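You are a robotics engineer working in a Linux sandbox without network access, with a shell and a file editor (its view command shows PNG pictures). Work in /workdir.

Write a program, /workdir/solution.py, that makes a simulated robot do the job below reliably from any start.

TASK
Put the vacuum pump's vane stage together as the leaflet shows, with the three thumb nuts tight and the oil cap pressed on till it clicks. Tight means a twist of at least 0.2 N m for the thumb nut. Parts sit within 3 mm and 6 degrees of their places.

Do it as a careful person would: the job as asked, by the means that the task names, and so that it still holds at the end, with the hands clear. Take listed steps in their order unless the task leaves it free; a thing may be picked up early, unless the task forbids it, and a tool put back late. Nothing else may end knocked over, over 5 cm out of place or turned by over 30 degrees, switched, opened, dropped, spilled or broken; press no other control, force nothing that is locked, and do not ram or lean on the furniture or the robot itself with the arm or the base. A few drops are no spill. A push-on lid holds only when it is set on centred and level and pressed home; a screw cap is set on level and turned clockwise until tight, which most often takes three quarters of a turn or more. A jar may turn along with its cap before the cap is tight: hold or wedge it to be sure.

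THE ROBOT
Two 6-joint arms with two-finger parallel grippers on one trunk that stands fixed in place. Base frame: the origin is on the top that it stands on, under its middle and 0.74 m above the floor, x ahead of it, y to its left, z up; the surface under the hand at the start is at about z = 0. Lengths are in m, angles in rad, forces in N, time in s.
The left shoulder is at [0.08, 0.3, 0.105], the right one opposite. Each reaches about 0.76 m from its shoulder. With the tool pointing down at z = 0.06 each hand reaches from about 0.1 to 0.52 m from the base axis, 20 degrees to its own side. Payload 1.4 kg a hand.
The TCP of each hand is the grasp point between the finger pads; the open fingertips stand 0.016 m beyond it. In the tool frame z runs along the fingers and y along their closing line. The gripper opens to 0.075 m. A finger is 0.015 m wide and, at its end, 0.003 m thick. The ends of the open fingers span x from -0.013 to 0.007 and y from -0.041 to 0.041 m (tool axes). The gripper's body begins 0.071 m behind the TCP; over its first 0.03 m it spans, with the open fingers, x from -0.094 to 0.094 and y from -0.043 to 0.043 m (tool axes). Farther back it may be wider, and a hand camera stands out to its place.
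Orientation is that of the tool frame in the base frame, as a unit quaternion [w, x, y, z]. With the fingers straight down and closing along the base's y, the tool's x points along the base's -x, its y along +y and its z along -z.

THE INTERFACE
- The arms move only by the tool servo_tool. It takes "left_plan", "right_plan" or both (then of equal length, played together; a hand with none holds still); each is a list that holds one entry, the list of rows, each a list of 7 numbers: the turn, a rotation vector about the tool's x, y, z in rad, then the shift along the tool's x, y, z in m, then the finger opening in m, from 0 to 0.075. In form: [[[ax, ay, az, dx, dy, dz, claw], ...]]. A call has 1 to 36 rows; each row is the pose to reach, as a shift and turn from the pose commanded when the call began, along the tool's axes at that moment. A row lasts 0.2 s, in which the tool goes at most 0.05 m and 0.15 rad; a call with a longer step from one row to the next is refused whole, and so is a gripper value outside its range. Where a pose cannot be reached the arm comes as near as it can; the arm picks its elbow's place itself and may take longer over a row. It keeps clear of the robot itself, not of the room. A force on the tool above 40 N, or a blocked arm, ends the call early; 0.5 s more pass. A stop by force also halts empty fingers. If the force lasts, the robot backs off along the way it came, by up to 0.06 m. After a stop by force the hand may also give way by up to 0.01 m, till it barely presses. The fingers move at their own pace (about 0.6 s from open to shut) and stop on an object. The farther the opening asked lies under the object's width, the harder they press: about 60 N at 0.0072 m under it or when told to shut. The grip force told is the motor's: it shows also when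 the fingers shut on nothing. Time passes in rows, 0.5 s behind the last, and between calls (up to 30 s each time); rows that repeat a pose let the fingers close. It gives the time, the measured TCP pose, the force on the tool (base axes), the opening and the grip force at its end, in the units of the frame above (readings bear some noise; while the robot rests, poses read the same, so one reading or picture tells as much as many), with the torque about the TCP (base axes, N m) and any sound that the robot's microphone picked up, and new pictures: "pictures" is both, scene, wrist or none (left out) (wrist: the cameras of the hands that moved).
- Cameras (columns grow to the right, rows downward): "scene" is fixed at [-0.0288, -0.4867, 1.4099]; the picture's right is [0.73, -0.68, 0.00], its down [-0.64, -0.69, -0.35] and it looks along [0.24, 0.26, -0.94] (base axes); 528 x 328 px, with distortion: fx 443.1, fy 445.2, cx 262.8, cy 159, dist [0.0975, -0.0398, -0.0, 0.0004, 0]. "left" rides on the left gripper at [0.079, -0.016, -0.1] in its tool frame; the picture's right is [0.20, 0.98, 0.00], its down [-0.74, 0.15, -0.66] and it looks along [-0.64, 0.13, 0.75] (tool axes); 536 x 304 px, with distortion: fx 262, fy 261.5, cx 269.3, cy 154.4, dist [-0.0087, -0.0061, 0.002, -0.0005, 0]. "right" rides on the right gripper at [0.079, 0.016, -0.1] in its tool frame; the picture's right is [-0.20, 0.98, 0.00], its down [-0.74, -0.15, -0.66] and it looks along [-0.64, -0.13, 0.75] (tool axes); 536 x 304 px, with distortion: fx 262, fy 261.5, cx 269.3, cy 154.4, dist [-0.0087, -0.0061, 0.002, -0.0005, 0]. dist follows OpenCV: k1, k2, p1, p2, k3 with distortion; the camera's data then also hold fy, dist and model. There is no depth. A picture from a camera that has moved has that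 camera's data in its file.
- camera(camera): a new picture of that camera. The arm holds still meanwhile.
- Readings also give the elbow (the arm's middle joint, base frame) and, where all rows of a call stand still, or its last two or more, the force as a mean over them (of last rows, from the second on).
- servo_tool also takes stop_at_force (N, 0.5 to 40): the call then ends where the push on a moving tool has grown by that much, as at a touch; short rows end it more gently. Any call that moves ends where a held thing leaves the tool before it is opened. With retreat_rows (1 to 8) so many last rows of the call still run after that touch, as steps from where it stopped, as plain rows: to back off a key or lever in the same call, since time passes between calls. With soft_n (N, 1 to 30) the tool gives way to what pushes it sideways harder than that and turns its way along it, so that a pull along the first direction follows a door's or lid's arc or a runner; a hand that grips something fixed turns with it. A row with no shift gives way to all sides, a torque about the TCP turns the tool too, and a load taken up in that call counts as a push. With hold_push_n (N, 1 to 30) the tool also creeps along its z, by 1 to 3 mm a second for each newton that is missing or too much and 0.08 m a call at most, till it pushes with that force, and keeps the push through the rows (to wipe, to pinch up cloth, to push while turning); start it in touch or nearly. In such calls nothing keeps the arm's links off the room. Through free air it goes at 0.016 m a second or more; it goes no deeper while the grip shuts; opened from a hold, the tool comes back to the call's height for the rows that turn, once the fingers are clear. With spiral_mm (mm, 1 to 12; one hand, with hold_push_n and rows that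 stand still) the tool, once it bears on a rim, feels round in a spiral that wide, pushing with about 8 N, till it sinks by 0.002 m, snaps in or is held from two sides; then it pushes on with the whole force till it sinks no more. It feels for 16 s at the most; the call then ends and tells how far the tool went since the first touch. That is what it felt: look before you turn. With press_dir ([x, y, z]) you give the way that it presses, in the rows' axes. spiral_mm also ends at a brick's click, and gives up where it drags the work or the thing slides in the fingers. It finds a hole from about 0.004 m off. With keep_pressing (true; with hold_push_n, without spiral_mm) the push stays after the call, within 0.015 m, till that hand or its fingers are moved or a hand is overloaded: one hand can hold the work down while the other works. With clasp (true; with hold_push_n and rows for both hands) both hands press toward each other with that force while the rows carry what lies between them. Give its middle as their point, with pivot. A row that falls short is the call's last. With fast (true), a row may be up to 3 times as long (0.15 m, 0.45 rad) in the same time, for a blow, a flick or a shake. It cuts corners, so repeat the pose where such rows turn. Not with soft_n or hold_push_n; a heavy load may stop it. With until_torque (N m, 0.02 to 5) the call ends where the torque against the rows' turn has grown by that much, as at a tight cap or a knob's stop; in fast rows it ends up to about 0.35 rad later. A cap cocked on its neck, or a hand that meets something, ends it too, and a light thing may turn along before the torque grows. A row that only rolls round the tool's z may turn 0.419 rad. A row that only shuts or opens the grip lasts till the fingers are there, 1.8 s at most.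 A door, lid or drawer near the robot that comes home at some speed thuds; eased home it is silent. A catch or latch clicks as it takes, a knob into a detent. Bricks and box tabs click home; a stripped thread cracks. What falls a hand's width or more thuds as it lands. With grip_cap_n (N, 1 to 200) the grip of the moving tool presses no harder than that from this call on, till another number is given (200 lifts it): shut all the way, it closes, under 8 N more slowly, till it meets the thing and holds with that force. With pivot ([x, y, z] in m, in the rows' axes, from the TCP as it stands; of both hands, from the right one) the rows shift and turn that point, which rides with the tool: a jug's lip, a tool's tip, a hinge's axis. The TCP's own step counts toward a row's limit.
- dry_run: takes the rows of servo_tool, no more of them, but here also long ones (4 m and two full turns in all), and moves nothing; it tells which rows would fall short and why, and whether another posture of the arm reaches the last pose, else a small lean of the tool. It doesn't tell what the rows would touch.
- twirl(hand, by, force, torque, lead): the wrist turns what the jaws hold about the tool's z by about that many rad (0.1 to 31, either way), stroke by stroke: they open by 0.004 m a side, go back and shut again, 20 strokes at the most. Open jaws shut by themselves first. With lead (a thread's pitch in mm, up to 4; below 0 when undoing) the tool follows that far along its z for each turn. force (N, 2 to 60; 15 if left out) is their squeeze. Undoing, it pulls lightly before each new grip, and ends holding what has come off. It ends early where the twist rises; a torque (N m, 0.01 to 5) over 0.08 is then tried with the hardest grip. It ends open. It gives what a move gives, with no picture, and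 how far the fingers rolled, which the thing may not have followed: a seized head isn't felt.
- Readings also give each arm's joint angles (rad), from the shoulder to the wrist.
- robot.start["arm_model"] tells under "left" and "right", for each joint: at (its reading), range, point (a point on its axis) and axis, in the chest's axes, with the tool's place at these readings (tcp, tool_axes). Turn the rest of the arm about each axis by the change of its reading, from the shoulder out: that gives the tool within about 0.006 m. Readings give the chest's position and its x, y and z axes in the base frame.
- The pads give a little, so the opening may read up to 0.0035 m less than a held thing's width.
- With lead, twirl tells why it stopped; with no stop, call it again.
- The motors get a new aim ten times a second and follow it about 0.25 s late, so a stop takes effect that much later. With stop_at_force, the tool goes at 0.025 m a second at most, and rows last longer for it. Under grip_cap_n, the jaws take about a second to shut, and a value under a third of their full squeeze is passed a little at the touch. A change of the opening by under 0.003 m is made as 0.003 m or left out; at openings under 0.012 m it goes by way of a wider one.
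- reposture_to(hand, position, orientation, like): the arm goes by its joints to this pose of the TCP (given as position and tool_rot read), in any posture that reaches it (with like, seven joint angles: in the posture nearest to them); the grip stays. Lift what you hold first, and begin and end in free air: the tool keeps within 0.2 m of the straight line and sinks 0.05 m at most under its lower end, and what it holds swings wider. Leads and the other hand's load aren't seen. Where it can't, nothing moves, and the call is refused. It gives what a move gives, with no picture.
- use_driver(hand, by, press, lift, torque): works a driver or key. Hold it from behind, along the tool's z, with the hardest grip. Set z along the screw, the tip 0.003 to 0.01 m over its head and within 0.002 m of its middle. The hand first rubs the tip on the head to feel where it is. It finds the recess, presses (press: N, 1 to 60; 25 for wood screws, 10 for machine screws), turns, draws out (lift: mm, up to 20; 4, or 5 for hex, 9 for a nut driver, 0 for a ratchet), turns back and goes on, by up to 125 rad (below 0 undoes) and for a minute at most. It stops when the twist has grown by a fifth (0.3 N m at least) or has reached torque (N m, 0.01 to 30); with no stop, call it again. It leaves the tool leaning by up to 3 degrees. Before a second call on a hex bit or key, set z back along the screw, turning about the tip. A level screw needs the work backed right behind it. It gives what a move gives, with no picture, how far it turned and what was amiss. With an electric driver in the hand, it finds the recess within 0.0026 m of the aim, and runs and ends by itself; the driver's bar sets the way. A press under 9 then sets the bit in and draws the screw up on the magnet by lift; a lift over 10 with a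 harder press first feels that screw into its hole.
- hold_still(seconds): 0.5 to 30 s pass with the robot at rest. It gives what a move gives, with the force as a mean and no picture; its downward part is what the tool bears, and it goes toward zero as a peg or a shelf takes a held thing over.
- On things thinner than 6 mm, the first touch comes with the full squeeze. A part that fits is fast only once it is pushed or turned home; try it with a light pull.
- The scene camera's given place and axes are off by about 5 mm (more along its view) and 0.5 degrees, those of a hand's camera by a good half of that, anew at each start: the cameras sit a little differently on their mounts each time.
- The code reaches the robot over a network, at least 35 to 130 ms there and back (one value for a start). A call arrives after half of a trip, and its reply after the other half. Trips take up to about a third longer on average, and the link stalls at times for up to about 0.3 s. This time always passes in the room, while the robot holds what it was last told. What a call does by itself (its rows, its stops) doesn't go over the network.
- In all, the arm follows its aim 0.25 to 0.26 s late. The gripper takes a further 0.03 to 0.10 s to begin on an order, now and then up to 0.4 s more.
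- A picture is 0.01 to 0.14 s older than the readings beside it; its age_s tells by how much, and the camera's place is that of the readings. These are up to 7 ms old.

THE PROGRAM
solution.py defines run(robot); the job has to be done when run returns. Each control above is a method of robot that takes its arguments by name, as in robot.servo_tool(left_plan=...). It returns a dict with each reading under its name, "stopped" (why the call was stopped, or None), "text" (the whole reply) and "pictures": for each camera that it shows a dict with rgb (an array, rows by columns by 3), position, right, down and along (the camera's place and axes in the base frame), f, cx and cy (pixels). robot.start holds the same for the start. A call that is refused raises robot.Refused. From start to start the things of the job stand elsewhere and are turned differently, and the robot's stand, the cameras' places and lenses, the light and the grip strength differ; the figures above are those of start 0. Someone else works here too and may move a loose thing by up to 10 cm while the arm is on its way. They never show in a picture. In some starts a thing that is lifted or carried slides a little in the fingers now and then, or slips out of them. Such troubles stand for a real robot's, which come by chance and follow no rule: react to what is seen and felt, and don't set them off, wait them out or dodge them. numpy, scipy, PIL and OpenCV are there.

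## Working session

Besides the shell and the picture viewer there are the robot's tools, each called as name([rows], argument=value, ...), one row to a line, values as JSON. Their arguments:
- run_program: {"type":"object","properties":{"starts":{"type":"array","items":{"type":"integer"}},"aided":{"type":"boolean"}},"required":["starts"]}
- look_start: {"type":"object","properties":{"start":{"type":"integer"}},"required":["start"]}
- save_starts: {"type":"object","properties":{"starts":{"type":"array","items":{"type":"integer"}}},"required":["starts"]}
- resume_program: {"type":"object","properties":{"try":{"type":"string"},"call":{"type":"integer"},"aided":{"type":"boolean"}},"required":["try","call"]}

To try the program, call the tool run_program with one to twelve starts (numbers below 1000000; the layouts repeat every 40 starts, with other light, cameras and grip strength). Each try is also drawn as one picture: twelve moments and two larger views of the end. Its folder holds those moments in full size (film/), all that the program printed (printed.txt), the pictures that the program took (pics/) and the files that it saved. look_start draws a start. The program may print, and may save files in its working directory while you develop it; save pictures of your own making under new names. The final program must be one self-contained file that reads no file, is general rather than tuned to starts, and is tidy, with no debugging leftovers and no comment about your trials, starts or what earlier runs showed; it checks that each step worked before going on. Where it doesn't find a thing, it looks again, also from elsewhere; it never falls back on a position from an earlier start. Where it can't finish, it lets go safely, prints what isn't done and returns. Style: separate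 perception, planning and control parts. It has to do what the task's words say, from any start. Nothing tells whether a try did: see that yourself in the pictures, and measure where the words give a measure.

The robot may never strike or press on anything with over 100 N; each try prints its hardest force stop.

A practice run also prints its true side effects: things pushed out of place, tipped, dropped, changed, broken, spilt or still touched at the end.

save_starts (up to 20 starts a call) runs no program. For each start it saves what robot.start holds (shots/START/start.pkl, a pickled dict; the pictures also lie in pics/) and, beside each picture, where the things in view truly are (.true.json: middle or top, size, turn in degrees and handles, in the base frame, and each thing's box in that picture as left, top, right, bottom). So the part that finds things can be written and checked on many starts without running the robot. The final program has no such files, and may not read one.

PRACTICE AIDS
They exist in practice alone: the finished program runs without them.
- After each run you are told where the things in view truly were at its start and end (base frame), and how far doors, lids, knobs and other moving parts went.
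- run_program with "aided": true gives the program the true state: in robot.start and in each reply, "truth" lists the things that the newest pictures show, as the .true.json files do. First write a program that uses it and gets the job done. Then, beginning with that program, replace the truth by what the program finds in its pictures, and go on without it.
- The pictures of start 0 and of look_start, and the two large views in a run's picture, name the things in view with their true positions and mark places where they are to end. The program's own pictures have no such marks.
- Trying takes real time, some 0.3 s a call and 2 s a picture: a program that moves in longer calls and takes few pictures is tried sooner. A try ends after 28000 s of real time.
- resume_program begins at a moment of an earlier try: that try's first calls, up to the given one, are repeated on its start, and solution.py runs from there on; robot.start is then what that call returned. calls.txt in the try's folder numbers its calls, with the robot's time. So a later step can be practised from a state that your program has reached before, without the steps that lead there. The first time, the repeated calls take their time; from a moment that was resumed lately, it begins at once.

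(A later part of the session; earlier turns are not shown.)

```bash
cd /workdir && COLS=420 dev/tr 21 0 999 m | grep -v -e "servo_tool.*\]  $" -e reposture -e camera | sed "s/('b nut', \[445, -273, 11\], 52.0, 0)//; s/('b nut', \[164, -349, 11\], 84.0, 0)//"; cat runs/021_start0/printed.txt | head
```

```text
[175] grip thumb nut right yaw 120 pitch 0 0.026000000000000002
[178] at grip [ 0.22 -0.1  -0.19] [-1.49 -1.12 -0.41]
[179] at grip [0.13 0.32 0.43] [-0.39 -0.47 -0.56]
[180] gap 24.799999999999997 26.0
[181] in hand [ 0.18 -1.19  0.35 -0.45 -0.01 -0.41]
[182] presented [ 0.9 -0.5 -0. ] [ 3.   2.3 28.9]
[184] at 19 [ 0.3 -0.2  0. ] [ 1.4  0.8 17.7]
[185] at 19 [ 0.2 -0.2 -0. ] [ 0.3  0.2 17.9]
[185] [, ('b nut', [276, -140, 117], 48.0, 2), ]
[186] at 8 [0.  0.6 0. ] [-0.2  0.5  9.2]
[186] [, ('b nut', [277, -141, 108], 49.0, 1), ]
[186] CHECKPOINT
[187]   servo_tool right rows 2 t 441.1 gap 0.0248 F [1.0, -1.8, 9.8] M [-0.09, 0.19, 0.06]  {'the right tool went since the first touch': [-0.0001, 0.0001, -0.0004]}
[187] spiral [-0.2  1.  -0. ] [-0.   0.3  7.2]
[187] [, ('b nut', [276, -141, 107], 51.0, 0), ]
[187] CHECKPOINT
[188]   twirl right rows 0 t 479.4 gap 0.039 F [-0.2, -0.1, -0.5] M [-0.02, -0.07, 0.03]  {'fingers rolled': 6.301, 'strokes': 4}
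[188] ['time_s: 479.4', 'left_position: [0.2253, 0.4709, 0.2496]', 'left_tool_rot: [0.204, -0.38, 0.898, 0.088]']
[189] [, ('b nut', [276, -141, 106], 68.0, 0), ]
[190]   twirl right rows 0 t 510.9 gap 0.039 F [-1.4, -1.9, -1.2] M [0.02, -0.01, 0.01]  {'fingers rolled': 6.301, 'strokes': 4}
[190] ['time_s: 510.9', 'left_position: [0.2254, 0.471, 0.2496]', 'left_tool_rot: [0.204, -0.38, 0.898, 0.088]']
[191] [, ('b nut', [276, -141, 104], 74.0, 0), ]
[192]   twirl right rows 0 t 532.1 gap 0.039 F [1.4, 1.7, 1.5] M [-0.02, -0.05, 0.02]  {'fingers rolled': 6.283, 'strokes': 3}
[192] ['time_s: 532.1', 'left_position: [0.2254, 0.471, 0.2496]', 'left_tool_rot: [0.204, -0.38, 0.898, 0.088]']
[193] [, ('b nut', [276, -141, 103], 79.0, 0), ]
[194]   twirl right rows 0 t 577.8 gap 0.0744 F [1.8, -1.3, 2.9] M [-0.03, -0.04, 0.01]  {'fingers rolled': 6.283, 'strokes': 3}
[194] ['time_s: 577.8', 'left_position: [0.2255, 0.4711, 0.2496]', 'left_tool_rot: [0.204, -0.38, 0.898, 0.088]']
[195] [, ('b nut', [276, -141, 102], 81.0, 0), ]
[196]   twirl right rows 0 t 627.2 gap 0.0744 F [0.1, -1.6, 2.8] M [0.03, -0.12, -0.01]  {'fingers rolled': 6.301, 'strokes': 3}
[196] ['time_s: 627.2', 'left_position: [0.2254, 0.4711, 0.2495]', 'left_tool_rot: [0.204, -0.38, 0.898, 0.088]']
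[197] [, ('b nut', [276, -141, 101], 81.0, 0), ]
```

```bash
cd /workdir && wc -l src/*.py dev/*.py && cat src/00_head.py src/01_trace.py src/10_geometry.py src/20_shapes.py
```

```text
    19 src/00_head.py
     2 src/01_trace.py
   131 src/10_geometry.py
   256 src/20_shapes.py
    69 src/25_kinds.py
   350 src/30_perception.py
   173 src/35_world.py
   237 src/50_planning.py
   185 src/60_control.py
   196 src/70_job.py
    14 dev/e1.py
    13 dev/e2.py
    14 dev/e3.py
    24 dev/e4.py
    13 dev/e5.py
     5 dev/ed.py
   138 dev/edge.py
    56 dev/harness.py
    64 dev/kin.py
     7 dev/layouts.py
    11 dev/ld.py
    68 dev/mo.py
    19 dev/sim.py
  1636 dev/sol.py
    22 dev/truth.py
    31 dev/view.py
  3753 total
"""Assembles the vane stage of a vacuum pump with two soft arms and their hand cameras.

The file has six parts: geometry and kinematics, the shapes of the things, perception,
planning, control, and the job itself. Lengths are in m unless a name says mm.
"""
import itertools

import cv2
import numpy as np
from scipy.spatial import ConvexHull
from scipy.spatial.transform import Rotation

MM = 1e-3
DEG = np.pi / 180
X, Y, Z = np.eye(3)


class Trouble(Exception):
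    """A step did not work out."""
def trace(*args):
    pass
# ======================================================================================
# Geometry and kinematics
# ======================================================================================

def norm(v):
    return np.linalg.norm(v, axis=-1)


def unit(v):
    return v / np.maximum(norm(v), 1e-12)[..., None]


def skew(v):
    return np.array([[0, -v[2], v[1]], [v[2], 0, -v[0]], [-v[1], v[0], 0]])


def pose(rotation=np.eye(3), position=(0, 0, 0)):
    T = np.eye(4)
    T[:3, :3], T[:3, 3] = rotation, position
    return T


def shift(*position):
    return pose(position=np.ravel(position))


def spin(axis, angles):
    """The turn (or turns) about an axis through the origin, as 4 x 4 matrices."""
    K = np.zeros((4, 4))
    K[:3, :3] = skew(axis)
    a = np.asarray(angles, float)[..., None, None]
    return np.eye(4) + np.sin(a) * K + (1 - np.cos(a)) * (K @ K)


def twist(d):
    """The pose made of a rotation vector d[:3] and a shift d[3:]."""
    return pose(cv2.Rodrigues(np.array(d[:3], float))[0], d[3:])


def untwist(T):
    return np.r_[Rotation.from_matrix(T[:3, :3]).as_rotvec(), T[:3, 3]]


def inverse(T):
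    return pose(T[:3, :3].T, -T[:3, :3].T @ T[:3, 3])


def apply(T, points):
    return points @ np.swapaxes(T[..., :3, :3], -1, -2) + T[..., None, :3, 3]


def adjoint(T):
    """Carries a small twist from the frame T to the frame that T is given in."""
    A = np.zeros((6, 6))
    A[:3, :3] = A[3:, 3:] = T[:3, :3]
    A[3:, :3] = skew(T[:3, 3]) @ T[:3, :3]
    return A


def angle_between(a, b):
    return np.arccos(np.clip(np.sum(unit(a) * unit(b), axis=-1), -1, 1))


def yaw_of(T):
    return np.arctan2(T[1, 0] - T[0, 1], T[0, 0] + T[1, 1])


DOWN = pose(np.diag([-1.0, 1, -1]))
JOINT_LOW = np.array([-2.583, -1.536, 0.035, -1.536, 0.035, -2.059])
JOINT_HIGH = np.array([3.019, 2.059, 3.054, 1.536, 3.107, 2.059])


class Chain:
    """The nominal kinematics of one arm. Joint vectors and poses may come in stacks."""

    def __init__(self, side):
        self.side = side
        self.base = np.array([0.06, 0.3 * side, 0.105])
        self.points = self.base + np.array([[0, 0, 0], [0.02, 0, 0], [0.02, 0, 0.264], [-0.04, 0, 0.509],
                                            [-0.04, 0, 0.583], [-0.04, 0, 0.583]])
        self.axes = np.array([-side * Z, Y, Y, Y, -side * X, Y])
        self.rest = pose(np.c_[X, side * Z, -side * Y], self.points[5] + [0.044, -0.1663 * side, 0])

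    def links(self, q):
        """The tool's pose, and a point on each joint's axis with its direction."""
        T, points, axes = np.broadcast_to(np.eye(4), q.shape[:-1] + (4, 4)), [], []
        for j, (point, axis) in enumerate(zip(self.points, self.axes)):
            points.append(T[..., :3, :3] @ point + T[..., :3, 3])
            axes.append(T[..., :3, :3] @ axis)
            step = spin(axis, q[..., j])
            step[..., :3, 3] = point - step[..., :3, :3] @ point
            T = T @ step
        return T @ self.rest, np.stack(points, -2), np.stack(axes, -2)

    def tool(self, q):
        return self.links(q)[0]

    def jacobian(self, q, point):
        """Rows: the turn of the tool and the shift of a point that rides with it."""
        _, points, axes = self.links(q)
        return np.r_[axes.T, np.cross(axes, point - points).T]

    def lever(self, q, point):
        """The lever that a weight at a point of the tool has on each joint."""
        T, points, axes = self.links(q)
        return (np.cross(apply(T, np.array([point])) - points, -Z) * axes).sum(-1)

    def joints(self, T):
        """The joint angles for a tool pose; NaN where the arm is too short."""
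        x, z = T[..., :3, 0], T[..., :3, 2]
        wrist = T[..., :3, 3] - 0.1663 * z - 0.044 * x - self.base
        azimuth = np.arctan2(wrist[..., 1], wrist[..., 0])
        out = np.stack([np.cos(azimuth), np.sin(azimuth), 0 * azimuth], -1)
        lean = np.arctan2((z * out).sum(-1), z[..., 2]) % (2 * np.pi)
        swing = np.arccos(np.clip(-self.side * (z * np.cross(Z, out)).sum(-1), -1, 1))
        a = (wrist * out).sum(-1) - 0.02 - 0.074 * np.sin(lean)
        b = wrist[..., 2] - 0.074 * np.cos(lean)
        upper, lower = 0.264, np.hypot(0.06, 0.245)
        cosine = (a * a + b * b - upper ** 2 - lower ** 2) / (2 * upper * lower)
        bend = np.arccos(np.where(abs(cosine) < 1, cosine, np.nan))
        shoulder = np.arctan2(a, b) - np.arctan2(lower * np.sin(bend), upper + lower * np.cos(bend))
        elbow = bend + np.arctan2(0.06, 0.245)
        unrolled = np.cos(lean)[..., None] * out - np.sin(lean)[..., None] * Z
        roll = np.arctan2((x * np.cross(z, unrolled)).sum(-1), (x * unrolled).sum(-1))
        return np.stack([-self.side * azimuth, shoulder, elbow, lean - shoulder - elbow, swing,
                         -self.side * roll], -1)


def joint_margin(q):
    """How far the joints are from the ends of their ranges; -1 for no solution."""
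    return np.nan_to_num(np.minimum(q - JOINT_LOW, JOINT_HIGH - q).min(-1), nan=-1.0)
# ======================================================================================
# Shapes: the solids and the visible edges of the things (given in mm, kept in m)
# ======================================================================================

class Hull:
    """A convex solid."""

    def __init__(self, corners):
        self.corners = np.array(corners, float)
        planes = np.unique(ConvexHull(self.corners).equations.round(7), axis=0)
        self.normals, self.offsets = planes[:, :3], planes[:, 3]

    def distance(self, points):
        return (points @ self.normals.T + self.offsets).max(-1)

    def hides(self, points, eye, grow):
        height = points @ self.normals.T + self.offsets - grow
        rate = (eye - points) @ self.normals.T
        crossing = -height / np.where(abs(rate) < 1e-12, 1e-12, rate)
        entry = np.where(rate <= -1e-12, crossing, 0).max(1)
        leave = np.where(rate > -1e-12, crossing, 1).min(1)
        return np.maximum(entry, 0) < np.minimum(leave, 1)


class Tube:
    """An upright cylinder, hollow if it has a bore."""

    def __init__(self, x, y, radius, bore, low, high):
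        self.centre, self.radius, self.bore, self.low, self.high = np.array([x, y]), radius, bore, low, high
        self.corners = np.array([[x + radius * np.cos(a), y + radius * np.sin(a), z]
                                 for a in np.arange(8) * np.pi / 4 for z in (low, high)])

    def distance(self, points):
        r = norm(points[..., :2] - self.centre)
        across = np.maximum(r - self.radius, self.bore - r) if self.bore else r - self.radius
        along = np.maximum(self.low - points[..., 2], points[..., 2] - self.high)
        return np.hypot(np.maximum(across, 0), np.maximum(along, 0)) + np.minimum(np.maximum(across, along), 0)

    def hides(self, points, eye, grow):
        ray = eye - points
        rise = np.where(abs(ray[:, 2]) < 1e-12, 1e-12, ray[:, 2])
        a, b = (self.low - grow - points[:, 2]) / rise, (self.high + grow - points[:, 2]) / rise
        entry, leave = np.maximum(np.minimum(a, b), 0), np.minimum(np.maximum(a, b), 1)
        start, way = points[:, :2] - self.centre, ray[:, :2]
        nearest = np.clip(-(start * way).sum(1) / np.maximum((way * way).sum(1), 1e-12), entry, leave)
        r_near, r_in, r_out = (norm(start + t[:, None] * way) for t in (nearest, entry, leave))
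        in_wall = np.maximum(r_in, r_out) > self.bore - grow if self.bore else True
        return (entry < leave) & (r_near < self.radius + grow) & in_wall


class Shape:
    """Solids, sharp edges (as points 1 mm apart) and the sides of upright cylinders."""

    def __init__(self):
        self.solids, self.sides = [], []
        self.points, self.tangents = np.zeros((0, 3)), np.zeros((0, 3))

    def add_edge(self, points, tangents):
        self.points = np.r_[self.points, points * MM]
        self.tangents = np.r_[self.tangents, tangents]

    def line(self, *corners):
        for a, b in zip(np.array(corners[:-1], float), np.array(corners[1:], float)):
            t = np.arange(0.75, norm(b - a) - 0.5, 1.0)[:, None]
            self.add_edge(a + t * unit(b - a), np.tile(unit(b - a), (len(t), 1)))

    def rectangle(self, x0, x1, y0, y1, z):
        self.line((x0, y0, z), (x1, y0, z), (x1, y1, z), (x0, y1, z), (x0, y0, z))

    def circle(self, x, y, z, radius, outside=()):
        """A level circle, less its arcs that lie inside the discs (x, y, radius)."""
        a = np.linspace(0, 2 * np.pi, int(2 * np.pi * radius), endpoint=False)
        points = np.c_[x + radius * np.cos(a), y + radius * np.sin(a), z + 0 * a]
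        keep = np.ones(len(a), bool)
        for disc in outside:
            keep &= norm(points[:, :2] - disc[:2]) > disc[2] - 0.01
        self.add_edge(points[keep], np.c_[-np.sin(a), np.cos(a), 0 * a][keep])

    def block(self, x0, x1, y0, y1, z0, z1, top=True, uprights=True, foot=False):
        self.solids.append(Hull(np.array(list(itertools.product((x0, x1), (y0, y1), (z0, z1)))) * MM))
        for z in [z1] * top + [z0] * foot:
            self.rectangle(x0, x1, y0, y1, z)
        for x, y in itertools.product((x0, x1), (y0, y1)) if uprights else ():
            self.line((x, y, z0), (x, y, z1))

    def cylinder(self, x, y, radius, z0, z1, bore=0.0, top=True, foot=False, sides=True, outside=()):
        self.solids.append(Tube(*np.array([x, y, radius, bore, z0, z1]) * MM))
        for z in [z1] * top + [z0] * foot:
            self.circle(x, y, z, radius, outside)
        if sides:
            self.sides.append(self.solids[-1])

    def finish(self):
        self.corners = np.concatenate([solid.corners for solid in self.solids])
        self.middle = (self.corners.min(0) + self.corners.max(0)) / 2
        self.radius = norm(self.corners - self.middle).max()
        return self

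    def edges(self, eye):
        """Edge points and their directions as seen from eye, whether hidden or not."""
        points, tangents = [self.points], [self.tangents]
        for tube in self.sides:
            away = eye[:2] - tube.centre
            spread = np.arccos(min(1.0, tube.radius / max(norm(away), 1e-9)))
            z = np.arange(tube.low + 0.75 * MM, tube.high - 0.5 * MM, MM)
            for a in np.arctan2(away[1], away[0]) + np.array([-spread, spread]):
                rim = tube.centre + tube.radius * np.array([np.cos(a), np.sin(a)])
                points.append(np.c_[np.tile(rim, (len(z), 1)), z])
                tangents.append(np.tile(Z, (len(z), 1)))
        return np.concatenate(points), np.concatenate(tangents)

    def hides(self, points, eye, grow):
        hidden = np.zeros(len(points), bool)
        for solid in self.solids:
            hidden |= solid.hides(points, eye, grow)
        return hidden

    def distance(self, points):
        return np.min([solid.distance(points) for solid in self.solids], axis=0)


def on_bolt_circle(*degrees):
    return [(47.0 * np.cos(a * DEG), 47.0 * np.sin(a * DEG)) for a in degrees]


STUDS = on_bolt_circle(0, 120, 240)
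DOWELS = on_bolt_circle(60, 300)
SHAFT = (-3.0, 0.0)
PLATE_MM, STUD_MM, STAGE_MM, COVER_MM = 52.0, 51.0, 28.0, 8.5
PIN_PLACES = [(0, -22, 4), (0, 22, 4)]
VANE_PLACES = [(0, y, 4) for y in (-57, -19, 19, 57)]


def pump_shape():
    """The origin is the middle of the bolt circle, on top of the plate."""
    s = Shape()
    s.block(-61, 61, -62, 62, -15.3, 0, foot=True)
    s.block(-59.5, 59.5, -60.7, 60.7, -44.3, -15.3, top=False)
    s.block(-65, 65, -88, 88, -PLATE_MM, -44.3, uprights=False)
    s.block(SHAFT[0] - 4.6, SHAFT[0] + 4.6, -4.6, 4.6, 0, 24.5)
    for x, y in STUDS:
        s.cylinder(x, y, 3.9, 0, STUD_MM)
    for x, y in DOWELS:
        s.circle(x, y, 0, 4.77)
    return s.finish()


def lugged_disc(s, radius, bore, height, lugs, lug_radius, hole_radius):
    discs = [(0, 0, radius)] + [(x, y, lug_radius) for x, y in lugs]
    s.cylinder(0, 0, radius, 0, height, bore=bore, foot=True, outside=discs)
    for x, y in lugs:
        s.cylinder(x, y, lug_radius, 0, height, foot=True, outside=discs)
        s.circle(x, y, height, hole_radius)


def ring_shape():
    s = Shape()
    lugged_disc(s, 38.1, 30.3, STAGE_MM, STUDS + DOWELS, 10.15, 4.9)
    s.circle(0, 0, STAGE_MM, 30.3)
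    s.circle(0, 0, 0, 30.3)
    return s.finish()


def cover_shape():
    s = Shape()
    lugged_disc(s, 38.2, 0, COVER_MM, STUDS, 10.8, 4.5)
    s.cylinder(0, 0, 13, COVER_MM, 23.2, foot=True)
    s.cylinder(0, 0, 5.9, 23.2, 31, foot=True)
    return s.finish()


def rotor_shape():
    s = Shape()
    s.cylinder(0, 0, 26, 0, STAGE_MM, foot=True)
    s.rectangle(-5.23, 5.23, -5.23, 5.23, STAGE_MM)
    slot = np.array([[25.8, -3.29, STAGE_MM], [9.7, -3.29, STAGE_MM], [9.7, 3.29, STAGE_MM], [25.8, 3.29, STAGE_MM]])
    for quarter in spin(Z, np.arange(4) * np.pi / 2):
        s.line(*apply(quarter, slot))
    return s.finish()


def pin_shape():
    s = Shape()
    s.cylinder(0, 0, 3.92, 0.8, 33, foot=True)
    s.circle(0, 0, 34, 3.1)
    return s.finish()


def vane_shape():
    s = Shape()
    s.block(-7.7, 7.7, -2.8, 2.8, 0, 27, foot=True)
    return s.finish()


def nut_shape():
    s = Shape()
    s.cylinder(0, 0, 8.5, 0, 11.3, top=False, foot=True)
    s.cylinder(0, 0, 13, 11.3, 22, top=False, foot=True)
    s.circle(0, 0, 22, 12.4)
    s.circle(0, 0, 22, 4.35)
    return s.finish()


def cap_shape():
    s = Shape()
    s.cylinder(0, 0, 11, 0, 16, foot=True)
    return s.finish()


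def rack_shape(width, length, height, foot_length):
    s = Shape()
    s.block(-width, width, -length, length, 4, height)
    s.block(-12, 12, -foot_length, foot_length, 0, 4, uprights=False)
    return s.finish()


def leaflet_shape():
    """A board that leans back on a prop."""
    s = Shape()
    s.solids.append(Hull(np.array([(x, y, z) for y in (-210, 210) for x, z in ((-96, 0), (96, 0), (96, 265))]) * MM))
    s.line((-96, -210, 1), (96, -210, 265), (96, 210, 265), (-96, 210, 1), (-96, -210, 1))
    return s.finish()


# Levels of a finger from its tip backward: z, the x of its back edge, its thickness.
FINGER = np.array([[15, -6.7, 2.8], [-12.2, -29.8, 7.5], [-48.7, -65, 22.5], [-70, -93, 24.5]])
FINGER_FRONT = 5.7


def finger_shape(gap, camera_y):
    """Both fingers in the tool frame, with the edges that the hand's camera sees well."""
    s = Shape()
    for side in (-1, 1):
        def corner(x, y, z):
            return x, side * (gap / MM / 2 + y), z
        levels = [[corner(x, y, z) for x in (FINGER_FRONT, back) for y in (0, thick)] for z, back, thick in FINGER]
        s.solids += [Hull(np.array(a + b) * MM) for a, b in zip(levels, levels[1:])]
        tip = corner(5.52, 0, 14.96)
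        s.line(tip, corner(5.52, 2.8, 14.96), corner(5.75, 7.52, -12.23), corner(5.94, 22.53, -48.66))
        if gap > 12 * MM and gap / 2 - side * camera_y > 4 * MM:
            s.line(tip, corner(-6.73, 0, 14.75), corner(-29.76, 0.78, -12), corner(-55.27, 2.67, -40))
    return s.finish()


def hand_spheres(gap):
    """Spheres (x, y, z, radius) in the tool frame that fill the fingers, the gripper and its camera."""
    spheres = []
    for z in (13.5, 10, 6, 1, -5, -12, -20, -30, -42, -56):
        back, thick = (np.interp(-z, -FINGER[:, 0], FINGER[:, k]) for k in (1, 2))
        r = thick / 2
        for x in np.linspace(FINGER_FRONT - r, back + r, int((FINGER_FRONT - back) / max(1.6 * r, 5)) + 1):
            spheres += [(x, side * (gap / MM / 2 + r), z, r) for side in (-1, 1)]
    spheres += [(x, y, -86, 18) for x in (-78, -44, -10) for y in (-48, -16, 16, 48)]
    spheres += [(x, y, -104, 24) for x in (30, 72) for y in (-18, 18)]
    spheres += [(-44, 0, z, 40) for z in (-125, -166)]
    return np.array(spheres) * MM
```

```bash
cd /workdir && cat src/25_kinds.py
```

```text
ALL_ROUND = np.arange(0, 360, 15)
PITCHES = (-20, -10, 0, 10, 20, 30, 40, 50)


def pinches(yaws, width, floor, top, at=(0, 0), cost=0.0, pitches=PITCHES, wall=False):
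    """Ways to pinch a thing from above between two heights: (tool pose in the thing, width, cost).
    The fingers close level, across the yaw, and may lean about their closing line. On a curved
    wall the middle of the pads, which widen backward, goes to the given spot."""
    found = []
    for yaw, pitch in itertools.product(np.asarray(yaws) * DEG, np.asarray(pitches) * DEG):
        beyond = ((top - floor) / 2 - FINGER_FRONT * abs(np.sin(pitch))) / np.cos(pitch)
        aside = wall * (top - floor) / 2 * np.tan(40 * DEG - pitch)
        tool = (shift(np.array([*at, (top + floor) / 2]) * MM) @ spin(Z, yaw) @ shift(-aside * MM, 0, 0)
                @ spin(Y, -pitch) @ DOWN @ shift(0, 0, (beyond - FINGER[0, 0]) * MM))
        found.append((tool, width * MM, cost + 2 * (pitch - 10 * DEG) ** 2))
    return found


def any_colour(r, g, b):
    return r >= 0


def brass(r, g, b):
    return (g > 1.12 * b) & (r > g) & (g > 0.7 * r)


def red(r, g, b):
    return r > 1.3 * g


def brown(r, g, b):
    return r > 1.13 * g


def grey(r, g, b):
    return r < 1.1 * g


class Kind:
    """A kind of thing: its shape, the turns about its axis that change nothing, its grips, its
    weight in kg, and what a find must show: a share of its outline, and a colour at some spots."""

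    def __init__(self, name, shape, turns=(0,), grips=(), weight=0.0, proof=0.7, colour=any_colour, spots=None):
        self.name, self.shape, self.weight, self.proof, self.colour = name, shape, weight, proof, colour
        self.spots = shape.middle[None] if spots is None else np.array(spots) * MM
        self.turns = spin(Z, np.asarray(turns) * DEG)
        self.round = len(turns) > 4
        self.height = shape.corners[:, 2].max()
        self.standing = shift(0, 0, max(0.0, -shape.corners[:, 2].min()))
        self.grips, self.widths, self.costs = (np.array([grip[k] for grip in grips]) for k in range(3))


LEAFLET = Kind("leaflet", leaflet_shape(), proof=0.92)
PUMP = Kind("pump base", pump_shape(), proof=0.75)
PIN_RACK = Kind("pin rack", rack_shape(15, 38, 14.8, 60), (0, 180), proof=0.82, colour=grey,
                spots=[(0, y, 20) for y in range(-30, 31, 10)])
VANE_RACK = Kind("vane rack", rack_shape(16, 74, 12.5, 94), (0, 180), proof=0.74, colour=brown,
                 spots=np.add(VANE_PLACES, (0, 0, 20)))
PIN = Kind("dowel pin", pin_shape(), ALL_ROUND, pinches(ALL_ROUND, 8, 19, 34))
ROTOR = Kind("rotor", rotor_shape(), (0, 90, 180, 270),
             pinches([a for a in ALL_ROUND if 20 < a % 90 < 70], 52, 10, 28), 0.3)
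RING = Kind("stator ring", ring_shape(), weight=0.5, grips=[
    grip for a in (30, 90, 150, 165, 180, 195, 210, 270, 330)
    for grip in pinches((a - 90, a + 90), 11, 15, 28, 32.9 * np.array([np.cos(a * DEG), np.sin(a * DEG)]), wall=True)])
VANE = Kind("vane", vane_shape(), (0, 180), pinches((0, 180), 5.6, 17, 27) + pinches((90, 270), 15.4, 17, 27, cost=1.5))
COVER = Kind("end cover", cover_shape(), (0, 120, 240), pinches(ALL_ROUND, 27.5, 11, 23), 0.13)
NUT = Kind("thumb nut", nut_shape(), ALL_ROUND, pinches(ALL_ROUND, 26, 9, 22), colour=brass)
CAP = Kind("oil cap", cap_shape(), ALL_ROUND, pinches(ALL_ROUND, 22, 4, 16), colour=red)
CONTENTS = {PIN_RACK: (PIN, PIN_PLACES), VANE_RACK: (VANE, VANE_PLACES)}
```

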